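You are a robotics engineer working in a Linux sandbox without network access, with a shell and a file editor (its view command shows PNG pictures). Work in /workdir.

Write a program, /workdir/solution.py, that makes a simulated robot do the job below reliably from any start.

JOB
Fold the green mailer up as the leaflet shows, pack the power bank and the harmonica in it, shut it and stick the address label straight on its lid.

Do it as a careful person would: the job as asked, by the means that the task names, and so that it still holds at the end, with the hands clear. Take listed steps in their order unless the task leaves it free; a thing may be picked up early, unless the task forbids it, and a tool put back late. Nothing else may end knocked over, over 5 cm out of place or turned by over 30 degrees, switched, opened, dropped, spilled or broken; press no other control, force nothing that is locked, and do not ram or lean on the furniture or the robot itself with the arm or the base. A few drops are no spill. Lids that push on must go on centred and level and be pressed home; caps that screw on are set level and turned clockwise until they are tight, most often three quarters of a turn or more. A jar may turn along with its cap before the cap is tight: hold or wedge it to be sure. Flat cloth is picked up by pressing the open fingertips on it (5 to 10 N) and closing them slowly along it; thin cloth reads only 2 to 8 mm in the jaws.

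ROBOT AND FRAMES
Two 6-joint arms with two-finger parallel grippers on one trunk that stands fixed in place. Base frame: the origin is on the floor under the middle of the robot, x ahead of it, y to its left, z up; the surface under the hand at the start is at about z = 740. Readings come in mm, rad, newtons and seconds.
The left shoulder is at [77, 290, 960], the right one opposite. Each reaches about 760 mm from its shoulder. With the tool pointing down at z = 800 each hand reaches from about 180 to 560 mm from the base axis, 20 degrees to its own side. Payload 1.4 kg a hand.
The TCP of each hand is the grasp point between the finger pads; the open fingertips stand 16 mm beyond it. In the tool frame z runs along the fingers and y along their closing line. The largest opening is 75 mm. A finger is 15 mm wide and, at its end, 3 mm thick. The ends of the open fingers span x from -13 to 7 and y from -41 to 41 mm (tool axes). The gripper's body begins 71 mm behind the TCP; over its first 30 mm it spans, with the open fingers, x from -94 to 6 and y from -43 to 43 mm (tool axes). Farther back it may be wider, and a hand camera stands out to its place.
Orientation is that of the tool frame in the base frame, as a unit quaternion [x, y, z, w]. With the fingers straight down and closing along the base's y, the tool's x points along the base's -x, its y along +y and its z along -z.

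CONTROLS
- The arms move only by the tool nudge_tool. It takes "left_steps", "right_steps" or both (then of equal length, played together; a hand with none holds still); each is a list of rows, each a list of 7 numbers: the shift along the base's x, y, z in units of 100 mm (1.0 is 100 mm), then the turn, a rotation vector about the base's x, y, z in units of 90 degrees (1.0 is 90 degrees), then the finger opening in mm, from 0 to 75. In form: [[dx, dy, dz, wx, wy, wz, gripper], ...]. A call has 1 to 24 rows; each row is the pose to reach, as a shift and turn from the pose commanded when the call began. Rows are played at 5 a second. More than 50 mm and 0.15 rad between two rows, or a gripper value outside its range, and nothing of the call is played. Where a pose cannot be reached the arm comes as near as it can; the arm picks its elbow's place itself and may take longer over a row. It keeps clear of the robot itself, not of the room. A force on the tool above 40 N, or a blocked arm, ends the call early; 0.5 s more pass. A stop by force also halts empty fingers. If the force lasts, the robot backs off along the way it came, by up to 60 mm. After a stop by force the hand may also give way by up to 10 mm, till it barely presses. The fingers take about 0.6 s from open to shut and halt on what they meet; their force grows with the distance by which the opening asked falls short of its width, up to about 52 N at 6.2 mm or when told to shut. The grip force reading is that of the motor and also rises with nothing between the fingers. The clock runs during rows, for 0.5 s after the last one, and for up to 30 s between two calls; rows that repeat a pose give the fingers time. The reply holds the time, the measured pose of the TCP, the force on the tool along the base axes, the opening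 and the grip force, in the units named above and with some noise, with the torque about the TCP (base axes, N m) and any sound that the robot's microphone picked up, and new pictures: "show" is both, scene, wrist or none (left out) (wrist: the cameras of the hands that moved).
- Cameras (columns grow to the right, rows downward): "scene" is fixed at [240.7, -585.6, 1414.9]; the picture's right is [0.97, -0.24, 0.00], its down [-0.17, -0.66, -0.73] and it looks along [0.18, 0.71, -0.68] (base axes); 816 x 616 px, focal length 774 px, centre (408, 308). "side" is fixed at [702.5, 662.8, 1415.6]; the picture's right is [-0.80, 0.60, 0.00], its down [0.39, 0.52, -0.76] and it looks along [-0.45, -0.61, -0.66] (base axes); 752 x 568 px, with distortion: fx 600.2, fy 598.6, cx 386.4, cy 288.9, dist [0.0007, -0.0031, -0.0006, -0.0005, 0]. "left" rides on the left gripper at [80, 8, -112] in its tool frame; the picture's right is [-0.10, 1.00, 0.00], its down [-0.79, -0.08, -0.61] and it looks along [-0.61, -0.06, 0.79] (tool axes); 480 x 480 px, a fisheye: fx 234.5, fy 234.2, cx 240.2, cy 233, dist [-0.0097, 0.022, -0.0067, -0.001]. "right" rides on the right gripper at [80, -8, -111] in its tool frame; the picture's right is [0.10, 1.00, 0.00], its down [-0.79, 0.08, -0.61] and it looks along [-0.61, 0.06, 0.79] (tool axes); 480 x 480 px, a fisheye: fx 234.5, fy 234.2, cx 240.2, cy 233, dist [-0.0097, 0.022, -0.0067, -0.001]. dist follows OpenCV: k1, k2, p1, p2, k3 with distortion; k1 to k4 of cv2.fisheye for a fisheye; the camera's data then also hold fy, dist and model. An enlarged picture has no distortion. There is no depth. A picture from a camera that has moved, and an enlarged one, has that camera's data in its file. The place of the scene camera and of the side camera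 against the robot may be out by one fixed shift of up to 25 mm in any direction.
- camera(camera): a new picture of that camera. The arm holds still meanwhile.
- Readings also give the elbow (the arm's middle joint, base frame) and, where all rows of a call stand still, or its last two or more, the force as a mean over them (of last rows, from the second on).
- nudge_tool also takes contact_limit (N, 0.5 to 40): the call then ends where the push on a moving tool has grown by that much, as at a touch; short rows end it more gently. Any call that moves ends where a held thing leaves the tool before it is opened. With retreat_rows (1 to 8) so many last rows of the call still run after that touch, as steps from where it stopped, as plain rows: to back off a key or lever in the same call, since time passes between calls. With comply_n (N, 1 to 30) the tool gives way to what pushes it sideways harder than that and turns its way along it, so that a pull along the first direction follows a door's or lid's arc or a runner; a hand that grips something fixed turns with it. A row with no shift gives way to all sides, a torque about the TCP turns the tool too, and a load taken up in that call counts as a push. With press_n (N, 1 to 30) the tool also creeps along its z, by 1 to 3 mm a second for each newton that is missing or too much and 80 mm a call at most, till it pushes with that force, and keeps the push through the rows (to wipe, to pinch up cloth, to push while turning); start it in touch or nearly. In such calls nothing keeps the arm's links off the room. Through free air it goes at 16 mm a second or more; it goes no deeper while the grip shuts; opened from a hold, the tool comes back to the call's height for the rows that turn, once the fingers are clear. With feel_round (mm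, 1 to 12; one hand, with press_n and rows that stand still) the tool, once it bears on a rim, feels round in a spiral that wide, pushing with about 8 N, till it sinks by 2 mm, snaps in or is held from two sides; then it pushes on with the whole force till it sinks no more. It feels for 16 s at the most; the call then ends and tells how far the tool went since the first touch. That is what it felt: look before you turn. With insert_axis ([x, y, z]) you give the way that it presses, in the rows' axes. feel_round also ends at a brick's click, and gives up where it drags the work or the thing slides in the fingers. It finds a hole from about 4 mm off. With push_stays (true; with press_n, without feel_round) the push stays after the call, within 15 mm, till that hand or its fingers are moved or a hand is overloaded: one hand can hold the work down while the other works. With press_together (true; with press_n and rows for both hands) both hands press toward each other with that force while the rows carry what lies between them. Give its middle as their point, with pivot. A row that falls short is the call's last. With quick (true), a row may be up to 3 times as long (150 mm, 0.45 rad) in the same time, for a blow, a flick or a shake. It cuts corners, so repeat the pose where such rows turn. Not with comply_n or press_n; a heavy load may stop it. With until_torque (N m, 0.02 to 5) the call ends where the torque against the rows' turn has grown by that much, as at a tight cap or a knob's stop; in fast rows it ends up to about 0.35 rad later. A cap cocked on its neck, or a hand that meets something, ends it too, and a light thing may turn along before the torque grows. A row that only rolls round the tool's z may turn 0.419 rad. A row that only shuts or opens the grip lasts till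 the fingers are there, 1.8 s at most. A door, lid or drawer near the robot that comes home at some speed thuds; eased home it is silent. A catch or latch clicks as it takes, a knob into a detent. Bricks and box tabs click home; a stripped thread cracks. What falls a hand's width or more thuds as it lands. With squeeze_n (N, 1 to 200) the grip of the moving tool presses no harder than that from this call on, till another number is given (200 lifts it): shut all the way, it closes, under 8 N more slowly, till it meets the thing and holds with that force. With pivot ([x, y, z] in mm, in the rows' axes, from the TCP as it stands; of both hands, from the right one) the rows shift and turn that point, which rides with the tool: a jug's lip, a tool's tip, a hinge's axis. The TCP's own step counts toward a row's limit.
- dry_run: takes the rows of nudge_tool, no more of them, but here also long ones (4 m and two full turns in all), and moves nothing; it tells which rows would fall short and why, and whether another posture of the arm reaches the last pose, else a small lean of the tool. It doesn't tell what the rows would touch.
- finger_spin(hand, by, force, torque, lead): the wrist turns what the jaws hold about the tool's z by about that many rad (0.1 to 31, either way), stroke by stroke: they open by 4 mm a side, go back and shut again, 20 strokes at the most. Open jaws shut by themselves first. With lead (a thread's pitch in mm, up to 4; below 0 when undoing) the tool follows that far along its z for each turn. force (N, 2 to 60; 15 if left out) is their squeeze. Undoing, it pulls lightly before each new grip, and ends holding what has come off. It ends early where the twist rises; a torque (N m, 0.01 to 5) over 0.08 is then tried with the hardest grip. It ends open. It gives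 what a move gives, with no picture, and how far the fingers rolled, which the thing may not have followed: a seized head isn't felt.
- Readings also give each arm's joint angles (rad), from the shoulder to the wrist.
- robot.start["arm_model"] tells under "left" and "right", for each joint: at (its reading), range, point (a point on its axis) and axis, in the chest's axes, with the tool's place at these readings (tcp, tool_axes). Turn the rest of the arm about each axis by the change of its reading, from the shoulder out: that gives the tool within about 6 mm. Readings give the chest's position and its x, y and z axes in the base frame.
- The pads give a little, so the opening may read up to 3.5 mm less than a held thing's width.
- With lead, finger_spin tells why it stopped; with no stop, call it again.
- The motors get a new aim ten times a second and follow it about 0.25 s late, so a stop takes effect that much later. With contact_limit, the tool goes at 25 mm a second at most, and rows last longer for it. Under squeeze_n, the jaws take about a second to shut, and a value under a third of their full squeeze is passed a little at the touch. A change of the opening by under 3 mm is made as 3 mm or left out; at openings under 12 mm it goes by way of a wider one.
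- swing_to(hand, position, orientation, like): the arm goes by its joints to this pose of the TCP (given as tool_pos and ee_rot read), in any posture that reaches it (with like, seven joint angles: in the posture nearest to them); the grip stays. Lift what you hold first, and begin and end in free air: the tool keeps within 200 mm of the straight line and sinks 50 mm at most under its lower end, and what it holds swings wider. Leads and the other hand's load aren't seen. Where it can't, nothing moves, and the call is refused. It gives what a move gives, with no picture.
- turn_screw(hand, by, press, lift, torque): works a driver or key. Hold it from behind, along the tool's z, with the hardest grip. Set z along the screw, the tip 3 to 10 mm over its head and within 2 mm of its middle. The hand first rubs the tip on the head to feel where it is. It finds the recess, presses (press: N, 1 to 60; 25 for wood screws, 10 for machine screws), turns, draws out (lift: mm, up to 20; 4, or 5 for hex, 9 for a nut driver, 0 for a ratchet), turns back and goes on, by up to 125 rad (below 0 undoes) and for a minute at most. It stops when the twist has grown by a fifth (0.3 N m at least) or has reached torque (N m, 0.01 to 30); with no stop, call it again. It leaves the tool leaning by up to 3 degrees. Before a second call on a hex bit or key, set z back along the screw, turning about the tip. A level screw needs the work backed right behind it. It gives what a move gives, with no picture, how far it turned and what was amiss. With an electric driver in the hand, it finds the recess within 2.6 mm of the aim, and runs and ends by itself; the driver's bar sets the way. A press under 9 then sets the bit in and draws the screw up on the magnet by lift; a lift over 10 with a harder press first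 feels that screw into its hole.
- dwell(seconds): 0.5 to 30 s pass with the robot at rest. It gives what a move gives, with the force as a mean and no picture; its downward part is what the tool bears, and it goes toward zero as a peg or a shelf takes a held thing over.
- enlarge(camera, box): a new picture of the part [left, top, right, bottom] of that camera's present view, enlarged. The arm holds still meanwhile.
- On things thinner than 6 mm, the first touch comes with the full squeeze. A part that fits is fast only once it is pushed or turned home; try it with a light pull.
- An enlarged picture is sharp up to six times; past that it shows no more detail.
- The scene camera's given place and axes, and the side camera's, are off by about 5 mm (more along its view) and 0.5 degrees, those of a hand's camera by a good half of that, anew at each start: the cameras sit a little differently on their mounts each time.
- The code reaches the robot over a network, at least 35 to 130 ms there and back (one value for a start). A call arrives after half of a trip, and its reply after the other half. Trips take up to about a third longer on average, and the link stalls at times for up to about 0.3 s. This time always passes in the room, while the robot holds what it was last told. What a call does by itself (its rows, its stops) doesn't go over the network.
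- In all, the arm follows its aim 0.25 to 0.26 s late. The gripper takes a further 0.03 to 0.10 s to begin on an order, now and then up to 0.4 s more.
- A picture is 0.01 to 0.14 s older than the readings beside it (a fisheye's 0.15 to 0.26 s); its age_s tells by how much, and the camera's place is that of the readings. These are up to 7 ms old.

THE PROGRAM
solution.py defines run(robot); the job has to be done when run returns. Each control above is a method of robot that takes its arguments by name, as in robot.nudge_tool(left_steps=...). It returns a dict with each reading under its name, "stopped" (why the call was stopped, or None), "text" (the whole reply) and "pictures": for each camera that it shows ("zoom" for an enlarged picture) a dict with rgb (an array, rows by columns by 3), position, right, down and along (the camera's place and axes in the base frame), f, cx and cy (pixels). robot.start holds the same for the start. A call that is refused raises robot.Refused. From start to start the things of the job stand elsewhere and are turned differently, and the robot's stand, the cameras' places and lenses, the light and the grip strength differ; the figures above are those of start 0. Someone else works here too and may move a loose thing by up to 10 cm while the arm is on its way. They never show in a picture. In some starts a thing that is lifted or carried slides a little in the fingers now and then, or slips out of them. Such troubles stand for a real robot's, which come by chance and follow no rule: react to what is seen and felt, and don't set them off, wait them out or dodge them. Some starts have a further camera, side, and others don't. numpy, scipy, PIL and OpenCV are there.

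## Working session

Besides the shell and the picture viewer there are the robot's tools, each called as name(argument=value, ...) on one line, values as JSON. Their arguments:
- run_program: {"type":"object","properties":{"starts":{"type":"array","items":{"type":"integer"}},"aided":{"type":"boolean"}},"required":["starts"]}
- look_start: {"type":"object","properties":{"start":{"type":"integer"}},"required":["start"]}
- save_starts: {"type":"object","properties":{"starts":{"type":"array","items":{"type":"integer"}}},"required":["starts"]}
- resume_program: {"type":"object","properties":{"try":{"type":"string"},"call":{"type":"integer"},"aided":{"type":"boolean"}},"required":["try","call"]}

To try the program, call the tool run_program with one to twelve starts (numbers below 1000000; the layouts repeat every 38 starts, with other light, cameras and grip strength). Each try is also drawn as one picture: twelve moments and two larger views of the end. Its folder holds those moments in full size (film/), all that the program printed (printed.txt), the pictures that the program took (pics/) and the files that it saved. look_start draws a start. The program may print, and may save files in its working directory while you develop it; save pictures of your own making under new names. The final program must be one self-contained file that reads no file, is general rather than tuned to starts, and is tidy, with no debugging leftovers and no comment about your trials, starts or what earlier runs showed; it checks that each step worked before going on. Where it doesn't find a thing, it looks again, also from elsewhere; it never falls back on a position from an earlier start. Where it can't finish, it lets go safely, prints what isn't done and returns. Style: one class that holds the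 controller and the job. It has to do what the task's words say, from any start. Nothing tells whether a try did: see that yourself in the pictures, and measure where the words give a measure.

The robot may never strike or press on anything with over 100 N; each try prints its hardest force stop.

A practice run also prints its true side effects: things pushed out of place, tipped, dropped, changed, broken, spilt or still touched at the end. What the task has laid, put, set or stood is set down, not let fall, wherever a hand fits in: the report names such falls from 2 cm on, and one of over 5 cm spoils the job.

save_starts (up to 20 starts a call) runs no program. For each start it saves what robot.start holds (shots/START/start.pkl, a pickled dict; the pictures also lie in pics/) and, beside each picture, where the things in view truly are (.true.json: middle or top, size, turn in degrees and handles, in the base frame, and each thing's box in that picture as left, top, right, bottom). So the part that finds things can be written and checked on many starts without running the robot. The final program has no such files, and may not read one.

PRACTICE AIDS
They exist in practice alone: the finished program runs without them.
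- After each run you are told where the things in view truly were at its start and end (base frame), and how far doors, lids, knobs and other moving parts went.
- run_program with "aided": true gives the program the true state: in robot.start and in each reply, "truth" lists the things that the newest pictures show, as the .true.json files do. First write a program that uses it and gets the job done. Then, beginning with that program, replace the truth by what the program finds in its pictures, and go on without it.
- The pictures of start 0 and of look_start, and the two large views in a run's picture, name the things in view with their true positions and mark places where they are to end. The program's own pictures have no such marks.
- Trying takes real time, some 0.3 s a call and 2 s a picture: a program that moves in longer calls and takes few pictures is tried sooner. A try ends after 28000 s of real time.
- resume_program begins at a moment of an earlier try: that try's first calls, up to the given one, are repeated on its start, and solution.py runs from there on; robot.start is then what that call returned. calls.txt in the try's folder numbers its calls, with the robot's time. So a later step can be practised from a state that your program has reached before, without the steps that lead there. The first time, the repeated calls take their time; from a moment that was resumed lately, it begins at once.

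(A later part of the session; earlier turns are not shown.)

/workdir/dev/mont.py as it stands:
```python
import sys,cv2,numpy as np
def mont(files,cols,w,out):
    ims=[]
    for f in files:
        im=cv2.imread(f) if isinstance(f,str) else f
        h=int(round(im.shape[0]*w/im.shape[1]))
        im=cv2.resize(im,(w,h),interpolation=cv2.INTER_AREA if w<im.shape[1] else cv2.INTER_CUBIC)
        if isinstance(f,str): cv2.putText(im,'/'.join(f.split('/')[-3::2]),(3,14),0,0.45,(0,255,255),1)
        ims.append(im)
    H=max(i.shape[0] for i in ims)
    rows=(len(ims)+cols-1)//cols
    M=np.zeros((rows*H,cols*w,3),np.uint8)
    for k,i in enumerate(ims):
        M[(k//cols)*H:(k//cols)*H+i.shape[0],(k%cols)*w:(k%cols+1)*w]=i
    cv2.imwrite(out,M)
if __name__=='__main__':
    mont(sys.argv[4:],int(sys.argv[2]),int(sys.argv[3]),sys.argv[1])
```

run_program(starts=[197,199,203,205,219,221,224,227])

```text
start 197: the program ran to its end; ended at 1432 s after 814 calls; force stops 0; side effects: none; picture: runs/075_start197/film.png
truly, at the start (base frame, mm): green mailer middle [406.0, -75.0, 741.0], turned -60.0 degrees; power bank middle [430.0, 203.0, 749.0], turned -146.0 degrees; green mailer inside top [410.0, -73.0, 743.0], turned -60.0 degrees; harmonica middle [361.0, 353.0, 749.0], turned 174.0 degrees; address label middle [461.0, -427.0, 815.0], turned -117.0 degrees; green mailer front wall middle [330.0, -119.0, 741.0], turned to 0.0 degrees (shut 90.0, open 0.0); green mailer left front ear middle [268.0, -9.0, 741.0], turned to -0.0 degrees (shut 90.0, open 0.0); green mailer right front ear middle [393.0, -228.0, 741.0], turned to -0.0 degrees (shut 90.0, open 0.0); green mailer left inner wall middle [309.0, 95.0, 741.0], turned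 to 0.0 degrees (shut 90.0, open 0.0); green mailer left wall top middle [324.0, 68.0, 741.0], turned to 0.0 degrees (shut 90.0, open 0.0); green mailer left outer wall middle [340.0, 40.0, 741.0], turned to -0.0 degrees (shut 90.0, open 0.0); green mailer right outer wall middle [472.0, -190.0, 741.0], turned to -0.0 degrees (shut 90.0, open 0.0); green mailer back wall middle [483.0, -32.0, 741.0], turned to -0.0 degrees (shut 90.0, open 0.0); green mailer right wall top middle [488.0, -218.0, 741.0], turned to 0.0 degrees (shut 90.0, open 0.0); green mailer left back ear middle [419.0, 77.0, 741.0], turned to 0.0 degrees (shut 90.0, open 0.0); green mailer right inner wall middle [504.0, -246.0, 741.0], turned to 0.0 degrees (shut 90.0, open 0.0)
truly, at the end (base frame, mm): green mailer middle [388.0, 16.0, 741.0], turned -89.0 degrees; power bank middle [384.0, 61.0, 752.0], turned -179.0 degrees; green mailer inside top [392.0, 16.0, 743.0], turned -89.0 degrees; harmonica middle [387.0, -19.0, 752.0], turned 136.0 degrees; address label middle [390.0, -6.0, 799.0], turned -89.0 degrees; green mailer left wall top middle [386.0, 116.0, 799.0], turned to 93.5 degrees (shut 90.0, open 0.0); green mailer right wall top middle [390.0, -84.0, 799.0], turned to 93.4 degrees (shut 90.0, open 0.0); green mailer left front ear middle [353.0, 115.0, 769.0], turned to 89.5 degrees (shut 90.0, open 0.0); green mailer left outer wall middle [386.0, 119.0, 771.0], turned to 89.5 degrees (shut 90.0, open 0.0); green mailer right front ear middle [357.0, -85.0, 769.0], turned to 89.5 degrees (shut 90.0, open 0.0); green mailer right outer wall middle [390.0, -88.0, 771.0], turned to 89.5 degrees (shut 90.0, open 0.0); green mailer left inner wall middle [386.0, 112.0, 771.0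], turned to 85.8 degrees (shut 90.0, open 0.0); green mailer left lid wing middle [386.0, 106.0, 776.0], turned to 95.9 degrees (shut 90.0, open 0.0); green mailer right inner wall middle [390.0, -81.0, 771.0], turned to 85.9 degrees (shut 90.0, open 0.0); green mailer right lid wing middle [390.0, -75.0, 776.0], turned to 93.3 degrees (shut 90.0, open 0.0); green mailer left back ear middle [418.0, 117.0, 769.0], turned to 89.5 degrees (shut 90.0, open 0.0)
truly, parts that move: green mailer front wall turns from 90 (shut) to 0 (open) degrees: 0 at the start, 0 to 155.8 on the way, 89.3 at the end; green mailer left front ear turns from 90 (shut) to 0 (open) degrees: -0 at the start, -61.6 to 162.1 on the way, 89.5 at the end; green mailer right front ear turns from 90 (shut) to 0 (open) degrees: -0 at the start, -61.6 to 162 on the way, 89.5 at the end; green mailer left inner wall turns from 90 (shut) to 0 (open) degrees: 0 at the start, 0 to 106.1 on the way, 85.8 at the end; green mailer left wall top turns from 90 (shut) to 0 (open) degrees: 0 at the start, -0.3 to 99.3 on the way, 93.5 at the end; green mailer left outer wall turns from 90 (shut) to 0 (open) degrees: -0 at the start, -6.2 to 90.4 on the way, 89.5 at the end; green mailer right outer wall turns from 90 (shut) to 0 (open) degrees: -0 at the start, -0 to 90.4 on the way, 89.5 at the end; green mailer back wall turns from 90 (shut) to 0 (open) degrees: -0 at the start, -0 to 152.7 on the way, 91 at the end
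Trying again to lift the back wall.
The mailer is folded, packed, shut and labelled.

start 199: the program ran to its end; ended at 1376 s after 780 calls; force stops 0; side effects: none; picture: runs/075_start199/film.png
truly, at the start (base frame, mm): green mailer middle [386.0, -197.0, 741.0], turned -123.0 degrees; power bank middle [598.0, 241.0, 749.0], turned 38.0 degrees; green mailer inside top [389.0, -199.0, 743.0], turned -123.0 degrees; harmonica middle [328.0, 82.0, 749.0], turned -168.0 degrees; address label middle [475.0, -526.0, 815.0], turned -71.0 degrees; green mailer right back ear middle [388.0, -350.0, 741.0], turned to 0.0 degrees (shut 90.0, open 0.0); green mailer right outer wall middle [312.0, -307.0, 741.0], turned to -0.0 degrees (shut 90.0, open 0.0); green mailer right wall top middle [295.0, -334.0, 741.0], turned to 0.0 degrees (shut 90.0, open 0.0); green mailer back wall middle [459.0, -246.0, 741.0], turned to -0.0 degrees (shut 90.0, open 0.0); green mailer right inner wall middle [277.0, -361.0, 741.0], turned to 0.0 degrees (shut 90.0, open 0.0); green mailer left front ear middle [383.0, -44.0, 741.0], turned to -0.0 degrees (shut 90.0, open 0.0); green mailer right lid wing middle [469.0, -388.0, 741.0], turned to 0.0 degrees (shut 90.0, open 0.0); green mailer right front ear middle [244.0, -254.0, 741.0], turned to -0.0 degrees (shut 90.0, open 0.0); green mailer lid middle [531.0, -293.0, 741.0], turned to -0.0 degrees (shut 90.0, open 0.0); green mailer front wall middle [312.0, -149.0, 741.0], turned to 0.0 degrees (shut 90.0, open 0.0); green mailer left outer wall middle [459.0, -86.0, 741.0], turned to -0.0 degrees (shut 90.0, open 0.0)
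truly, at the end (base frame, mm): green mailer middle [407.0, 10.0, 741.0], turned -70.0 degrees; power bank middle [389.0, 55.0, 752.0], turned 19.0 degrees; green mailer inside top [411.0, 12.0, 743.0], turned -70.0 degrees; harmonica middle [415.0, -22.0, 752.0], turned 154.0 degrees; address label middle [417.0, -12.0, 799.0], turned -70.0 degrees; green mailer left wall top middle [373.0, 105.0, 799.0], turned to 93.5 degrees (shut 90.0, open 0.0); green mailer right wall top middle [441.0, -84.0, 799.0], turned to 93.5 degrees (shut 90.0, open 0.0); green mailer left front ear middle [342.0, 93.0, 769.0], turned to 89.5 degrees (shut 90.0, open 0.0); green mailer left outer wall middle [372.0, 108.0, 771.0], turned to 89.5 degrees (shut 90.0, open 0.0); green mailer right front ear middle [410.0, -95.0, 769.0], turned to 89.5 degrees (shut 90.0, open 0.0); green mailer right outer wall middle [442.0, -87.0, 771.0], turned to 89.5 degrees (shut 90.0, open 0.0); green mailer left inner wall middle [375.0, 101.0, 771.0], turned to 85.7 degrees (shut 90.0, open 0.0); green mailer left lid wing middle [377.0, 96.0, 776.0], turned to 93.8 degrees (shut 90.0, open 0.0); green mailer right inner wall middle [440.0, -80.0, 771.0], turned to 85.8 degrees (shut 90.0, open 0.0); green mailer right lid wing middle [438.0, -75.0, 776.0], turned to 94.0 degrees (shut 90.0, open 0.0); green mailer left back ear middle [404.0, 116.0, 769.0], turned to 89.5 degrees (shut 90.0, open 0.0)
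truly, parts that move: green mailer right back ear turns from 90 (shut) to 0 (open) degrees: 0 at the start, -45 to 165.7 on the way, 89.5 at the end; green mailer right outer wall turns from 90 (shut) to 0 (open) degrees: -0 at the start, -0 to 90.4 on the way, 89.5 at the end; green mailer right wall top turns from 90 (shut) to 0 (open) degrees: 0 at the start, 0 to 99.6 on the way, 93.5 at the end; green mailer back wall turns from 90 (shut) to 0 (open) degrees: -0 at the start, -0 to 152.7 on the way, 91 at the end; green mailer right inner wall turns from 90 (shut) to 0 (open) degrees: 0 at the start, 0 to 109 on the way, 85.8 at the end; green mailer left front ear turns from 90 (shut) to 0 (open) degrees: -0 at the start, -66.3 to 162 on the way, 89.5 at the end; green mailer right lid wing turns from 90 (shut) to 0 (open) degrees: 0 at the start, -5.3 to 172 on the way, 94 at the end; green mailer right front ear turns from 90 (shut) to 0 (open) degrees: -0 at the start, -66.3 to 162.2 on the way, 89.5 at the end
The mailer is folded, packed, shut and labelled.

start 203: the program ran to its end; ended at 1395 s after 775 calls; force stops 0; side effects: none; picture: runs/075_start203/film.png
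truly, at the start (base frame, mm): green mailer middle [254.0, -54.0, 741.0], turned -103.0 degrees; power bank middle [398.0, 293.0, 749.0], turned -87.0 degrees; green mailer inside top [257.0, -55.0, 743.0], turned -103.0 degrees; harmonica middle [229.0, 221.0, 749.0], turned -140.0 degrees; address label middle [366.0, -397.0, 815.0], turned -73.0 degrees; green mailer right back ear middle [309.0, -197.0, 741.0], turned to 0.0 degrees (shut 90.0, open 0.0); green mailer right lid wing middle [398.0, -205.0, 741.0], turned to 0.0 degrees (shut 90.0, open 0.0); green mailer back wall middle [339.0, -75.0, 741.0], turned to -0.0 degrees (shut 90.0, open 0.0); green mailer left inner wall middle [299.0, 137.0, 741.0], turned to 0.0 degrees (shut 90.0, open 0.0); green mailer lid middle [423.0, -95.0, 741.0], turned to -0.0 degrees (shut 90.0, open 0.0); green mailer left wall top middle [292.0, 106.0, 741.0], turned to 0.0 degrees (shut 90.0, open 0.0); green mailer right outer wall middle [223.0, -183.0, 741.0], turned to -0.0 degrees (shut 90.0, open 0.0); green mailer left outer wall middle [284.0, 74.0, 741.0], turned to -0.0 degrees (shut 90.0, open 0.0); green mailer right wall top middle [215.0, -215.0, 741.0], turned to 0.0 degrees (shut 90.0, open 0.0); green mailer left back ear middle [367.0, 48.0, 741.0], turned to 0.0 degrees (shut 90.0, open 0.0); green mailer right inner wall middle [208.0, -246.0, 741.0], turned to 0.0 degrees (shut 90.0, open 0.0)
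truly, at the end (base frame, mm): green mailer middle [405.0, -7.0, 741.0], turned -63.0 degrees; power bank middle [381.0, 34.0, 752.0], turned -153.0 degrees; green mailer inside top [409.0, -6.0, 743.0], turned -63.0 degrees; harmonica middle [415.0, -36.0, 752.0], turned 162.0 degrees; address label middle [415.0, -25.0, 799.0], turned -63.0 degrees; green mailer left wall top middle [360.0, 82.0, 799.0], turned to 93.5 degrees (shut 90.0, open 0.0); green mailer right wall top middle [451.0, -97.0, 799.0], turned to 93.4 degrees (shut 90.0, open 0.0); green mailer left front ear middle [330.0, 66.0, 770.0], turned to 89.5 degrees (shut 90.0, open 0.0); green mailer left outer wall middle [358.0, 85.0, 771.0], turned to 89.5 degrees (shut 90.0, open 0.0); green mailer left inner wall middle [361.0, 78.0, 771.0], turned to 85.8 degrees (shut 90.0, open 0.0); green mailer right outer wall middle [453.0, -99.0, 771.0], turned to 89.5 degrees (shut 90.0, open 0.0); green mailer left lid wing middle [364.0, 73.0, 776.0], turned to 93.0 degrees (shut 90.0, open 0.0); green mailer right inner wall middle [450.0, -93.0, 771.0], turned to 85.9 degrees (shut 90.0, open 0.0); label feeder middle [405.0, -385.0, 777.0], turned -73.0 degrees; green mailer right lid wing middle [447.0, -88.0, 776.0], turned to 94.6 degrees (shut 90.0, open 0.0); green mailer left back ear middle [388.0, 96.0, 769.0], turned to 89.5 degrees (shut 90.0, open 0.0)
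truly, parts that move: green mailer right back ear turns from 90 (shut) to 0 (open) degrees: 0 at the start, -53.6 to 168.1 on the way, 89.5 at the end; green mailer right lid wing turns from 90 (shut) to 0 (open) degrees: 0 at the start, -4.7 to 168.2 on the way, 94.6 at the end; green mailer back wall turns from 90 (shut) to 0 (open) degrees: -0 at the start, -0 to 155.2 on the way, 91.1 at the end; green mailer left inner wall turns from 90 (shut) to 0 (open) degrees: 0 at the start, 0 to 108.4 on the way, 85.8 at the end; green mailer lid turns from 90 (shut) to 0 (open) degrees: -0 at the start, -47 to 91.5 on the way, 91.2 at the end; green mailer left wall top turns from 90 (shut) to 0 (open) degrees: 0 at the start, -0.2 to 99.6 on the way, 93.5 at the end; green mailer right outer wall turns from 90 (shut) to 0 (open) degrees: -0 at the start, -0 to 90.4 on the way, 89.5 at the end; green mailer left outer wall turns from 90 (shut) to 0 (open) degrees: -0 at the start, -5.1 to 90.4 on the way, 89.5 at the end
The mailer is folded, packed, shut and labelled.

start 205: the program ran to its end; ended at 1315 s after 746 calls; force stops 0; side effects: none; picture: runs/075_start205/film.png
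truly, at the start (base frame, mm): green mailer middle [395.0, 23.0, 741.0], turned -85.0 degrees; power bank middle [608.0, 258.0, 749.0], turned 67.0 degrees; green mailer inside top [399.0, 24.0, 743.0], turned -85.0 degrees; harmonica middle [450.0, 346.0, 749.0], turned 11.0 degrees; address label middle [439.0, -323.0, 815.0], turned -72.0 degrees; green mailer right front ear middle [320.0, -110.0, 741.0], turned to -0.0 degrees (shut 90.0, open 0.0); green mailer right outer wall middle [407.0, -109.0, 741.0], turned to -0.0 degrees (shut 90.0, open 0.0); green mailer right wall top middle [410.0, -141.0, 741.0], turned to 0.0 degrees (shut 90.0, open 0.0); green mailer front wall middle [308.0, 15.0, 741.0], turned to 0.0 degrees (shut 90.0, open 0.0); green mailer right inner wall middle [413.0, -172.0, 741.0], turned to 0.0 degrees (shut 90.0, open 0.0); green mailer left front ear middle [297.0, 141.0, 741.0], turned to -0.0 degrees (shut 90.0, open 0.0); green mailer right back ear middle [493.0, -94.0, 741.0], turned to 0.0 degrees (shut 90.0, open 0.0); green mailer left wall top middle [380.0, 188.0, 741.0], turned to 0.0 degrees (shut 90.0, open 0.0); green mailer left inner wall middle [377.0, 219.0, 741.0], turned to 0.0 degrees (shut 90.0, open 0.0); green mailer left outer wall middle [383.0, 155.0, 741.0], turned to -0.0 degrees (shut 90.0, open 0.0); green mailer back wall middle [483.0, 31.0, 741.0], turned to -0.0 degrees (shut 90.0, open 0.0)
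truly, at the end (base frame, mm): green mailer middle [390.0, 40.0, 741.0], turned -89.0 degrees; power bank middle [384.0, 86.0, 752.0], turned 1.0 degrees; green mailer inside top [394.0, 40.0, 743.0], turned -89.0 degrees; harmonica middle [387.0, 7.0, 752.0], turned -44.0 degrees; address label middle [393.0, 20.0, 799.0], turned -88.0 degrees; green mailer left wall top middle [388.0, 141.0, 799.0], turned to 92.7 degrees (shut 90.0, open 0.0); green mailer right wall top middle [392.0, -60.0, 799.0], turned to 93.9 degrees (shut 90.0, open 0.0); green mailer left front ear middle [354.0, 140.0, 769.0], turned to 89.5 degrees (shut 90.0, open 0.0); green mailer left outer wall middle [387.0, 144.0, 771.0], turned to 89.5 degrees (shut 90.0, open 0.0); green mailer left inner wall middle [388.0, 137.0, 771.0], turned to 86.6 degrees (shut 90.0, open 0.0); green mailer left lid wing middle [388.0, 131.0, 776.0], turned to 93.6 degrees (shut 90.0, open 0.0); green mailer right front ear middle [358.0, -60.0, 769.0], turned to 89.5 degrees (shut 90.0, open 0.0); green mailer right outer wall middle [392.0, -63.0, 771.0], turned to 89.5 degrees (shut 90.0, open 0.0); green mailer right inner wall middle [391.0, -56.0, 771.0], turned to 85.4 degrees (shut 90.0, open 0.0); green mailer right lid wing middle [392.0, -50.0, 776.0], turned to 93.3 degrees (shut 90.0, open 0.0); green mailer left back ear middle [420.0, 141.0, 769.0], turned to 89.5 degrees (shut 90.0, open 0.0)
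truly, parts that move: green mailer right front ear turns from 90 (shut) to 0 (open) degrees: -0 at the start, -68.6 to 169.4 on the way, 89.5 at the end; green mailer right outer wall turns from 90 (shut) to 0 (open) degrees: -0 at the start, -0 to 90.4 on the way, 89.5 at the end; green mailer right wall top turns from 90 (shut) to 0 (open) degrees: 0 at the start, 0 to 99.7 on the way, 93.9 at the end; green mailer front wall turns from 90 (shut) to 0 (open) degrees: 0 at the start, 0 to 158 on the way, 89.4 at the end; green mailer right inner wall turns from 90 (shut) to 0 (open) degrees: 0 at the start, 0 to 108.4 on the way, 85.4 at the end; green mailer left front ear turns from 90 (shut) to 0 (open) degrees: -0 at the start, -68.6 to 164.6 on the way, 89.5 at the end; green mailer right back ear turns from 90 (shut) to 0 (open) degrees: 0 at the start, -47.9 to 165.8 on the way, 89.5 at the end; green mailer left wall top turns from 90 (shut) to 0 (open) degrees: 0 at the start, -0.3 to 99.5 on the way, 92.7 at the end
The mailer is folded, packed, shut and labelled.

start 219: the program ran to its end; ended at 1242 s after 713 calls; force stops 0; side effects: none; picture: runs/075_start219/film.png
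truly, at the start (base frame, mm): green mailer middle [404.0, -6.0, 741.0], turned -78.0 degrees; power bank middle [446.0, 327.0, 749.0], turned -57.0 degrees; green mailer inside top [408.0, -6.0, 743.0], turned -78.0 degrees; harmonica middle [325.0, 286.0, 749.0], turned -133.0 degrees; address label middle [359.0, -351.0, 815.0], turned -85.0 degrees; green mailer right front ear middle [345.0, -148.0, 741.0], turned to -0.0 degrees (shut 90.0, open 0.0); green mailer front wall middle [318.0, -24.0, 741.0], turned to 0.0 degrees (shut 90.0, open 0.0); green mailer right outer wall middle [431.0, -136.0, 741.0], turned to -0.0 degrees (shut 90.0, open 0.0); green mailer right wall top middle [438.0, -168.0, 741.0], turned to 0.0 degrees (shut 90.0, open 0.0); green mailer right inner wall middle [445.0, -199.0, 741.0], turned to 0.0 degrees (shut 90.0, open 0.0); green mailer left front ear middle [293.0, 99.0, 741.0], turned to -0.0 degrees (shut 90.0, open 0.0); green mailer left wall top middle [370.0, 155.0, 741.0], turned to 0.0 degrees (shut 90.0, open 0.0); green mailer left inner wall middle [364.0, 186.0, 741.0], turned to 0.0 degrees (shut 90.0, open 0.0); green mailer left outer wall middle [377.0, 123.0, 741.0], turned to -0.0 degrees (shut 90.0, open 0.0); green mailer right back ear middle [515.0, -112.0, 741.0], turned to 0.0 degrees (shut 90.0, open 0.0); label feeder middle [400.0, -347.0, 777.0], turned -85.0 degrees
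truly, at the end (base frame, mm): green mailer middle [382.0, 34.0, 741.0], turned -90.0 degrees; power bank middle [381.0, 79.0, 752.0], turned 0.0 degrees; green mailer inside top [386.0, 34.0, 743.0], turned -90.0 degrees; harmonica middle [382.0, -1.0, 752.0], turned 135.0 degrees; address label middle [386.0, 12.0, 799.0], turned -89.0 degrees; green mailer left wall top middle [382.0, 134.0, 799.0], turned to 93.5 degrees (shut 90.0, open 0.0); green mailer right wall top middle [383.0, -66.0, 799.0], turned to 93.6 degrees (shut 90.0, open 0.0); green mailer left front ear middle [349.0, 134.0, 769.0], turned to 89.5 degrees (shut 90.0, open 0.0); green mailer left outer wall middle [382.0, 137.0, 771.0], turned to 89.5 degrees (shut 90.0, open 0.0); green mailer right front ear middle [350.0, -67.0, 769.0], turned to 89.5 degrees (shut 90.0, open 0.0); green mailer right outer wall middle [383.0, -70.0, 771.0], turned to 89.5 degrees (shut 90.0, open 0.0); green mailer left inner wall middle [382.0, 130.0, 771.0], turned to 85.8 degrees (shut 90.0, open 0.0); green mailer left lid wing middle [382.0, 124.0, 776.0], turned to 93.6 degrees (shut 90.0, open 0.0); green mailer right inner wall middle [383.0, -63.0, 771.0], turned to 85.7 degrees (shut 90.0, open 0.0); label feeder middle [400.0, -347.0, 777.0], turned -85.0 degrees; green mailer right lid wing middle [383.0, -56.0, 776.0], turned to 95.0 degrees (shut 90.0, open 0.0)
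truly, parts that move: green mailer right front ear turns from 90 (shut) to 0 (open) degrees: -0 at the start, -66.4 to 164.8 on the way, 89.5 at the end; green mailer front wall turns from 90 (shut) to 0 (open) degrees: 0 at the start, 0 to 157.3 on the way, 89.4 at the end; green mailer right outer wall turns from 90 (shut) to 0 (open) degrees: -0 at the start, -0 to 90.4 on the way, 89.5 at the end; green mailer right wall top turns from 90 (shut) to 0 (open) degrees: 0 at the start, 0 to 99.6 on the way, 93.6 at the end; green mailer right inner wall turns from 90 (shut) to 0 (open) degrees: 0 at the start, 0 to 104.7 on the way, 85.7 at the end; green mailer left front ear turns from 90 (shut) to 0 (open) degrees: -0 at the start, -66.4 to 163.6 on the way, 89.5 at the end; green mailer left wall top turns from 90 (shut) to 0 (open) degrees: 0 at the start, -0.3 to 99.4 on the way, 93.5 at the end; green mailer left inner wall turns from 90 (shut) to 0 (open) degrees: 0 at the start, 0 to 105 on the way, 85.8 at the end
The mailer is folded, packed, shut and labelled.

start 221: the program ran to its end; ended at 1392 s after 775 calls; force stops 0; side effects: none; picture: runs/075_start221/film.png
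truly, at the start (base frame, mm): green mailer middle [265.0, -140.0, 741.0], turned -74.0 degrees; power bank middle [283.0, 203.0, 749.0], turned -51.0 degrees; green mailer inside top [268.0, -139.0, 743.0], turned -74.0 degrees; harmonica middle [385.0, 143.0, 749.0], turned -121.0 degrees; address label middle [286.0, -507.0, 815.0], turned -55.0 degrees; green mailer left back ear middle [314.0, 5.0, 741.0], turned to 0.0 degrees (shut 90.0, open 0.0); green mailer left wall top middle [220.0, 19.0, 741.0], turned to 0.0 degrees (shut 90.0, open 0.0); green mailer left inner wall middle [212.0, 50.0, 741.0], turned to 0.0 degrees (shut 90.0, open 0.0); green mailer left outer wall middle [229.0, -12.0, 741.0], turned to -0.0 degrees (shut 90.0, open 0.0); green mailer left lid wing middle [403.0, 16.0, 741.0], turned to 0.0 degrees (shut 90.0, open 0.0); green mailer right outer wall middle [300.0, -268.0, 741.0], turned to -0.0 degrees (shut 90.0, open 0.0); green mailer right wall top middle [309.0, -299.0, 741.0], turned to 0.0 degrees (shut 90.0, open 0.0); green mailer left front ear middle [147.0, -42.0, 741.0], turned to -0.0 degrees (shut 90.0, open 0.0); green mailer right back ear middle [382.0, -238.0, 741.0], turned to 0.0 degrees (shut 90.0, open 0.0); green mailer right inner wall middle [317.0, -329.0, 741.0], turned to 0.0 degrees (shut 90.0, open 0.0); green mailer right front ear middle [215.0, -285.0, 741.0], turned to -0.0 degrees (shut 90.0, open 0.0)
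truly, at the end (base frame, mm): green mailer middle [427.0, 3.0, 741.0], turned -70.0 degrees; power bank middle [407.0, 44.0, 752.0], turned 21.0 degrees; green mailer inside top [430.0, 4.0, 743.0], turned -70.0 degrees; address label middle [439.0, -14.0, 799.0], turned -70.0 degrees; green mailer left wall top middle [392.0, 97.0, 799.0], turned to 93.6 degrees (shut 90.0, open 0.0); green mailer right wall top middle [461.0, -91.0, 799.0], turned to 93.6 degrees (shut 90.0, open 0.0); green mailer left front ear middle [361.0, 86.0, 770.0], turned to 89.5 degrees (shut 90.0, open 0.0); green mailer left outer wall middle [391.0, 100.0, 771.0], turned to 89.5 degrees (shut 90.0, open 0.0); green mailer right front ear middle [430.0, -103.0, 770.0], turned to 89.5 degrees (shut 90.0, open 0.0); green mailer right outer wall middle [462.0, -94.0, 771.0], turned to 89.5 degrees (shut 90.0, open 0.0); green mailer left inner wall middle [393.0, 93.0, 771.0], turned to 85.7 degrees (shut 90.0, open 0.0); green mailer left lid wing middle [395.0, 88.0, 776.0], turned to 93.3 degrees (shut 90.0, open 0.0); green mailer right inner wall middle [460.0, -88.0, 771.0], turned to 85.7 degrees (shut 90.0, open 0.0); green mailer right lid wing middle [458.0, -82.0, 776.0], turned to 93.5 degrees (shut 90.0, open 0.0); green mailer left back ear middle [423.0, 108.0, 769.0], turned to 89.5 degrees (shut 90.0, open 0.0); green mailer right back ear middle [491.0, -80.0, 769.0], turned to 89.5 degrees (shut 90.0, open 0.0)
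truly, parts that move: green mailer left back ear turns from 90 (shut) to 0 (open) degrees: 0 at the start, -57.4 to 165.3 on the way, 89.5 at the end; green mailer left wall top turns from 90 (shut) to 0 (open) degrees: 0 at the start, -0.2 to 99.4 on the way, 93.6 at the end; green mailer left inner wall turns from 90 (shut) to 0 (open) degrees: 0 at the start, 0 to 110.6 on the way, 85.7 at the end; green mailer left outer wall turns from 90 (shut) to 0 (open) degrees: -0 at the start, -4.7 to 90.4 on the way, 89.5 at the end; green mailer left lid wing turns from 90 (shut) to 0 (open) degrees: 0 at the start, -17.3 to 171.7 on the way, 93.3 at the end; green mailer right outer wall turns from 90 (shut) to 0 (open) degrees: -0 at the start, -0 to 90.4 on the way, 89.5 at the end; green mailer right wall top turns from 90 (shut) to 0 (open) degrees: 0 at the start, 0 to 99.7 on the way, 93.6 at the end; green mailer left front ear turns from 90 (shut) to 0 (open) degrees: -0 at the start, -68.5 to 171.5 on the way, 89.5 at the end
The mailer is folded, packed, shut and labelled.

start 224: the program ran to its end; ended at 1443 s after 808 calls; force stops 0; side effects: none; picture: runs/075_start224/film.png
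truly, at the start (base frame, mm): green mailer middle [541.0, -68.0, 741.0], turned 50.0 degrees; power bank middle [645.0, 212.0, 749.0], turned -121.0 degrees; green mailer inside top [538.0, -65.0, 743.0], turned 50.0 degrees; harmonica middle [435.0, 262.0, 749.0], turned 82.0 degrees; address label middle [477.0, -400.0, 815.0], turned -110.0 degrees; green mailer tuck flap middle [343.0, 96.0, 741.0], turned to -0.0 degrees (shut 90.0, open 0.0); green mailer lid middle [407.0, 43.0, 741.0], turned to -0.0 degrees (shut 90.0, open 0.0); green mailer left lid wing middle [333.0, -43.0, 741.0], turned to 0.0 degrees (shut 90.0, open 0.0); green mailer right lid wing middle [478.0, 131.0, 741.0], turned to 0.0 degrees (shut 90.0, open 0.0); green mailer left back ear middle [394.0, -110.0, 741.0], turned to 0.0 degrees (shut 90.0, open 0.0); green mailer back wall middle [473.0, -12.0, 741.0], turned to -0.0 degrees (shut 90.0, open 0.0); green mailer left inner wall middle [416.0, -219.0, 741.0], turned to 0.0 degrees (shut 90.0, open 0.0); green mailer left wall top middle [436.0, -195.0, 741.0], turned to 0.0 degrees (shut 90.0, open 0.0); green mailer left outer wall middle [457.0, -170.0, 741.0], turned to -0.0 degrees (shut 90.0, open 0.0); green mailer right back ear middle [555.0, 85.0, 741.0], turned to 0.0 degrees (shut 90.0, open 0.0); green mailer left front ear middle [528.0, -220.0, 741.0], turned to -0.0 degrees (shut 90.0, open 0.0)
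truly, at the end (base frame, mm): green mailer middle [397.0, 39.0, 741.0], turned -88.0 degrees; power bank middle [394.0, 85.0, 752.0], turned -178.0 degrees; green mailer inside top [401.0, 39.0, 743.0], turned -88.0 degrees; harmonica middle [394.0, 7.0, 752.0], turned -44.0 degrees; address label middle [398.0, 14.0, 799.0], turned -88.0 degrees; green mailer left wall top middle [394.0, 139.0, 799.0], turned to 93.5 degrees (shut 90.0, open 0.0); green mailer right wall top middle [400.0, -61.0, 799.0], turned to 94.1 degrees (shut 90.0, open 0.0); green mailer left front ear middle [361.0, 138.0, 769.0], turned to 89.5 degrees (shut 90.0, open 0.0); green mailer left outer wall middle [394.0, 142.0, 771.0], turned to 89.5 degrees (shut 90.0, open 0.0); green mailer right front ear middle [367.0, -62.0, 769.0], turned to 89.5 degrees (shut 90.0, open 0.0); green mailer right outer wall middle [400.0, -65.0, 771.0], turned to 89.5 degrees (shut 90.0, open 0.0); green mailer left inner wall middle [394.0, 135.0, 771.0], turned to 85.7 degrees (shut 90.0, open 0.0); green mailer left lid wing middle [395.0, 129.0, 776.0], turned to 94.9 degrees (shut 90.0, open 0.0); green mailer right inner wall middle [400.0, -57.0, 770.0], turned to 85.1 degrees (shut 90.0, open 0.0); green mailer right lid wing middle [400.0, -52.0, 776.0], turned to 93.0 degrees (shut 90.0, open 0.0); green mailer left back ear middle [426.0, 140.0, 769.0], turned to 89.5 degrees (shut 90.0, open 0.0)
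truly, parts that move: green mailer tuck flap turns from 90 (shut) to 0 (open) degrees: -0 at the start, -0 to 129.3 on the way, 88.2 at the end; green mailer lid turns from 90 (shut) to 0 (open) degrees: -0 at the start, -46.8 to 91.4 on the way, 91.3 at the end; green mailer left lid wing turns from 90 (shut) to 0 (open) degrees: 0 at the start, -16.9 to 168.3 on the way, 94.9 at the end; green mailer right lid wing turns from 90 (shut) to 0 (open) degrees: 0 at the start, -5.7 to 171 on the way, 93 at the end; green mailer left back ear turns from 90 (shut) to 0 (open) degrees: 0 at the start, -53.4 to 166.8 on the way, 89.5 at the end; green mailer back wall turns from 90 (shut) to 0 (open) degrees: -0 at the start, -0 to 155.2 on the way, 91 at the end; green mailer left inner wall turns from 90 (shut) to 0 (open) degrees: 0 at the start, 0 to 111.4 on the way, 85.7 at the end; green mailer left wall top turns from 90 (shut) to 0 (open) degrees: 0 at the start, -0.3 to 99.5 on the way, 93.5 at the end
The mailer is folded, packed, shut and labelled.

start 227: the program ran to its end; ended at 1325 s after 729 calls; force stops 0; side effects: none; picture: runs/075_start227/film.png
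truly, at the start (base frame, mm): green mailer middle [288.0, 16.0, 741.0], turned -55.0 degrees; power bank middle [372.0, 354.0, 749.0], turned 135.0 degrees; green mailer inside top [291.0, 19.0, 743.0], turned -55.0 degrees; harmonica middle [275.0, 236.0, 749.0], turned 169.0 degrees; address label middle [517.0, -400.0, 815.0], turned -107.0 degrees; green mailer left back ear middle [285.0, 169.0, 741.0], turned to 0.0 degrees (shut 90.0, open 0.0); green mailer front wall middle [216.0, -34.0, 741.0], turned to 0.0 degrees (shut 90.0, open 0.0); green mailer right front ear middle [290.0, -137.0, 741.0], turned to -0.0 degrees (shut 90.0, open 0.0); green mailer left lid wing middle [365.0, 210.0, 741.0], turned to 0.0 degrees (shut 90.0, open 0.0); green mailer left outer wall middle [211.0, 124.0, 741.0], turned to -0.0 degrees (shut 90.0, open 0.0); green mailer right outer wall middle [364.0, -92.0, 741.0], turned to -0.0 degrees (shut 90.0, open 0.0); green mailer left wall top middle [192.0, 151.0, 741.0], turned to 0.0 degrees (shut 90.0, open 0.0); green mailer left inner wall middle [174.0, 177.0, 741.0], turned to 0.0 degrees (shut 90.0, open 0.0); green mailer right wall top middle [383.0, -118.0, 741.0], turned to 0.0 degrees (shut 90.0, open 0.0); green mailer back wall middle [359.0, 67.0, 741.0], turned to -0.0 degrees (shut 90.0, open 0.0); green mailer right inner wall middle [401.0, -144.0, 741.0], turned to 0.0 degrees (shut 90.0, open 0.0)
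truly, at the end (base frame, mm): green mailer middle [389.0, 7.0, 741.0], turned -90.0 degrees; power bank middle [391.0, 54.0, 752.0], turned -180.0 degrees; green mailer inside top [393.0, 7.0, 743.0], turned -90.0 degrees; harmonica middle [390.0, -30.0, 752.0], turned 134.0 degrees; address label middle [393.0, -13.0, 799.0], turned -91.0 degrees; green mailer left wall top middle [389.0, 107.0, 799.0], turned to 93.5 degrees (shut 90.0, open 0.0); green mailer right wall top middle [389.0, -93.0, 799.0], turned to 93.6 degrees (shut 90.0, open 0.0); green mailer left outer wall middle [389.0, 111.0, 771.0], turned to 89.5 degrees (shut 90.0, open 0.0); green mailer right front ear middle [355.0, -93.0, 769.0], turned to 89.5 degrees (shut 90.0, open 0.0); green mailer right outer wall middle [389.0, -96.0, 771.0], turned to 89.5 degrees (shut 90.0, open 0.0); green mailer left inner wall middle [389.0, 104.0, 771.0], turned to 85.8 degrees (shut 90.0, open 0.0); green mailer left lid wing middle [389.0, 98.0, 776.0], turned to 92.9 degrees (shut 90.0, open 0.0); green mailer right inner wall middle [389.0, -89.0, 771.0], turned to 85.7 degrees (shut 90.0, open 0.0); green mailer right lid wing middle [389.0, -83.0, 776.0], turned to 94.2 degrees (shut 90.0, open 0.0); green mailer left back ear middle [422.0, 107.0, 769.0], turned to 89.5 degrees (shut 90.0, open 0.0); green mailer right back ear middle [421.0, -93.0, 769.0], turned to 89.5 degrees (shut 90.0, open 0.0)
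truly, parts that move: green mailer left back ear turns from 90 (shut) to 0 (open) degrees: 0 at the start, -48.3 to 168.3 on the way, 89.5 at the end; green mailer front wall turns from 90 (shut) to 0 (open) degrees: 0 at the start, 0 to 156.2 on the way, 89.4 at the end; green mailer right front ear turns from 90 (shut) to 0 (open) degrees: -0 at the start, -63 to 161.1 on the way, 89.5 at the end; green mailer left lid wing turns from 90 (shut) to 0 (open) degrees: 0 at the start, -17.6 to 172 on the way, 92.9 at the end; green mailer left outer wall turns from 90 (shut) to 0 (open) degrees: -0 at the start, -6 to 90.4 on the way, 89.5 at the end; green mailer right outer wall turns from 90 (shut) to 0 (open) degrees: -0 at the start, -0 to 90.4 on the way, 89.5 at the end; green mailer left wall top turns from 90 (shut) to 0 (open) degrees: 0 at the start, -0.3 to 99.6 on the way, 93.5 at the end; green mailer left inner wall turns from 90 (shut) to 0 (open) degrees: 0 at the start, 0 to 107.7 on the way, 85.8 at the end
The mailer is folded, packed, shut and labelled.
```

View /workdir/runs/075_start221/film.png

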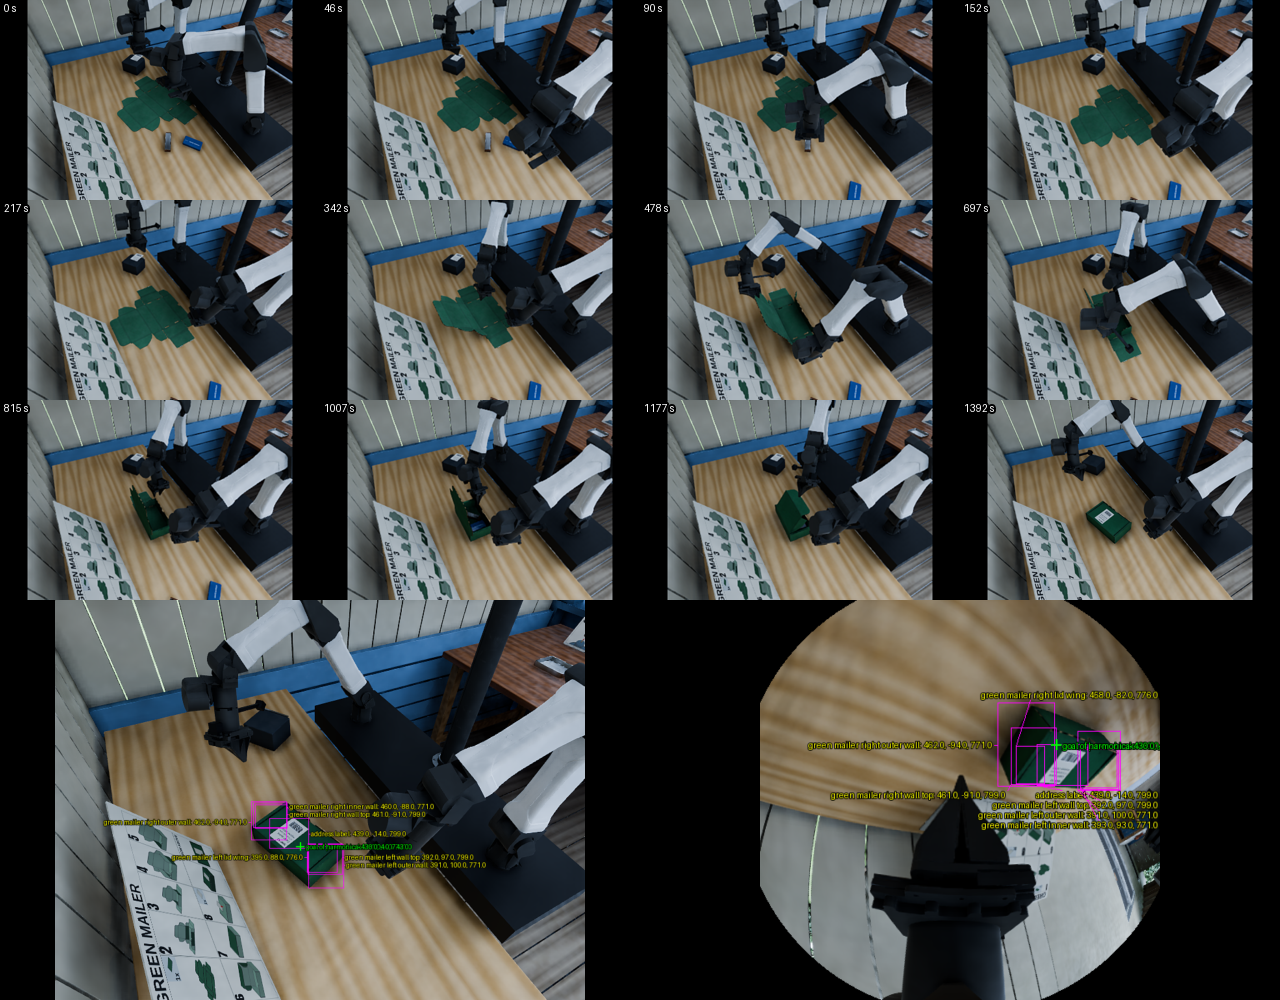

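```bash
cd /workdir
ls runs/075_start221 runs/075_start221/film; ls runs/075_start221/pics | wc -l; ls runs/075_start221/pics | tail -30; cat dev/pv.py
```

```text
runs/075_start221:
calls.txt
film
film.png
pics
printed.txt
solution.py

runs/075_start221/film:
00_0s.png
01_46s.png
02_90s.png
03_152s.png
04_217s.png
05_342s.png
06_478s.png
07_697s.png
08_815s.png
09_1007s.png
10_1177s.png
11_1392s.png
206
691_left.json
691_left.png
692_right.json
692_right.png
703_left.json
703_left.png
704_right.json
704_right.png
724_left.json
724_left.png
725_right.json
725_right.png
742_left.json
742_left.png
743_right.json
743_right.png
762_left.json
762_left.png
763_right.json
763_right.png
765_right.json
765_right.png
767_right.json
767_right.png
833_right.json
833_right.png
836_left.json
836_left.png
837_right.json
837_right.png
import sys,pickle,cv2,numpy as np
from mont import mont
def pics(run,ns):
    out=[]
    for n in ns:
        d=pickle.load(open(f'/workdir/runs/{run}/v/{n}.pkl','rb'));im=np.ascontiguousarray(d['rgb'][:,:,::-1]);cv2.putText(im,f'{run[-7:]}:{n}',(3,20),0,.7,(0,255,255),2);out.append(im)
    return out
if __name__=='__main__':
    ims=[]
    for a in sys.argv[3:]:
        r,ns=a.split(':');ims+=pics(r,ns.split(','))
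    mont(ims,int(sys.argv[1]),int(sys.argv[2]),'/workdir/view/a.png')
```

```bash
cd /workdir; awk '$0 ~ /camera/' runs/075_start221/calls.txt | awk '{print}' | sed -n '62,92p' | cut -c1-70; ls runs/075_start221/pics | grep png | tr '\n' ' '; cat dev/mont.py
```

```text
440 809.1 s camera
446 819.4 s camera
447 819.5 s camera
455 833.1 s camera
469 858.4 s camera
500 907.8 s camera
506 918.5 s camera
507 918.7 s camera
509 922.7 s camera
511 925.1 s camera
532 958.5 s camera
533 958.6 s camera
535 963.3 s camera
537 965.6 s camera
554 997.6 s camera
555 997.7 s camera
562 1010.4 s camera
578 1041.2 s camera
584 1051.6 s camera
585 1051.7 s camera
595 1068.7 s camera
611 1098.7 s camera
627 1136.1 s camera
633 1147.0 s camera
634 1147.2 s camera
645 1169.8 s camera
646 1170.0 s camera
665 1197.4 s camera
666 1197.5 s camera
683 1228.8 s camera
684 1229.0 s camera
000_left.png 000_right.png 000_scene.png 000_side.png 005_left.png 008_left.png 012_left.png 015_left.png 019_right.png 022_right.png 026_right.png 029_right.png 033_left.png 035_left.png 051_left.png 055_left.png 057_left.png 070_left.png 093_left.png 094_right.png 118_left.png 119_right.png 124_left.png 126_left.png 128_left.png 131_left.png 133_left.png 135_left.png 138_left.png 140_right.png 142_right.png 145_right.png 147_right.png 149_right.png 152_right.png 154_right.png 157_left.png 158_right.png 165_left.png 196_left.png 209_left.png 211_left.png 218_left.png 219_right.png 244_left.png 245_right.png 251_right.png 269_right.png 275_left.png 276_right.png 284_right.png 306_right.png 311_left.png 312_right.png 319_right.png 338_right.png 359_right.png 365_left.png 366_right.png 376_left.png 395_left.png 416_left.png 429_left.png 447_left.png 460_left.png 491_left.png 498_left.png 499_right.png 507_right.png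 521_right.png 554_right.png 560_left.png 561_right.png 563_left.png 565_left.png 587_left.png 588_right.png 590_left.png 592_left.png 609_left.png 610_right.png 618_left.png 634_left.png 640_left.png 641_right.png 652_right.png 668_right.png 685_right.png 691_left.png 692_right.png 703_left.png 704_right.png 724_left.png 725_right.png 742_left.png 743_right.png 762_left.png 763_right.png 765_right.png 767_right.png 833_right.png 836_left.png 837_right.png import sys,cv2,numpy as np
def mont(files,cols,w,out):
    ims=[]
    for f in files:
        im=cv2.imread(f) if isinstance(f,str) else f
        h=int(round(im.shape[0]*w/im.shape[1]))
        im=cv2.resize(im,(w,h),interpolation=cv2.INTER_AREA if w<im.shape[1] else cv2.INTER_CUBIC)
        if isinstance(f,str): cv2.putText(im,'/'.join(f.split('/')[-3::2]),(3,14),0,0.45,(0,255,255),1)
        ims.append(im)
    H=max(i.shape[0] for i in ims)
    rows=(len(ims)+cols-1)//cols
    M=np.zeros((rows*H,cols*w,3),np.uint8)
    for k,i in enumerate(ims):
        M[(k//cols)*H:(k//cols)*H+i.shape[0],(k%cols)*w:(k%cols+1)*w]=i
    cv2.imwrite(out,M)
if __name__=='__main__':
    mont(sys.argv[4:],int(sys.argv[2]),int(sys.argv[3]),sys.argv[1])
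```

```bash
cd /workdir; P=runs/075_start221/pics; python dev/mont.py view/a.png 4 330 $P/{590_left,592_left,609_left,610_right}.png $(for s in 197 199 203 205 219 221 224 227; do ls runs/075_start$s/pics/*_right.png | tail -1; done)
```

```text
(no output)
```

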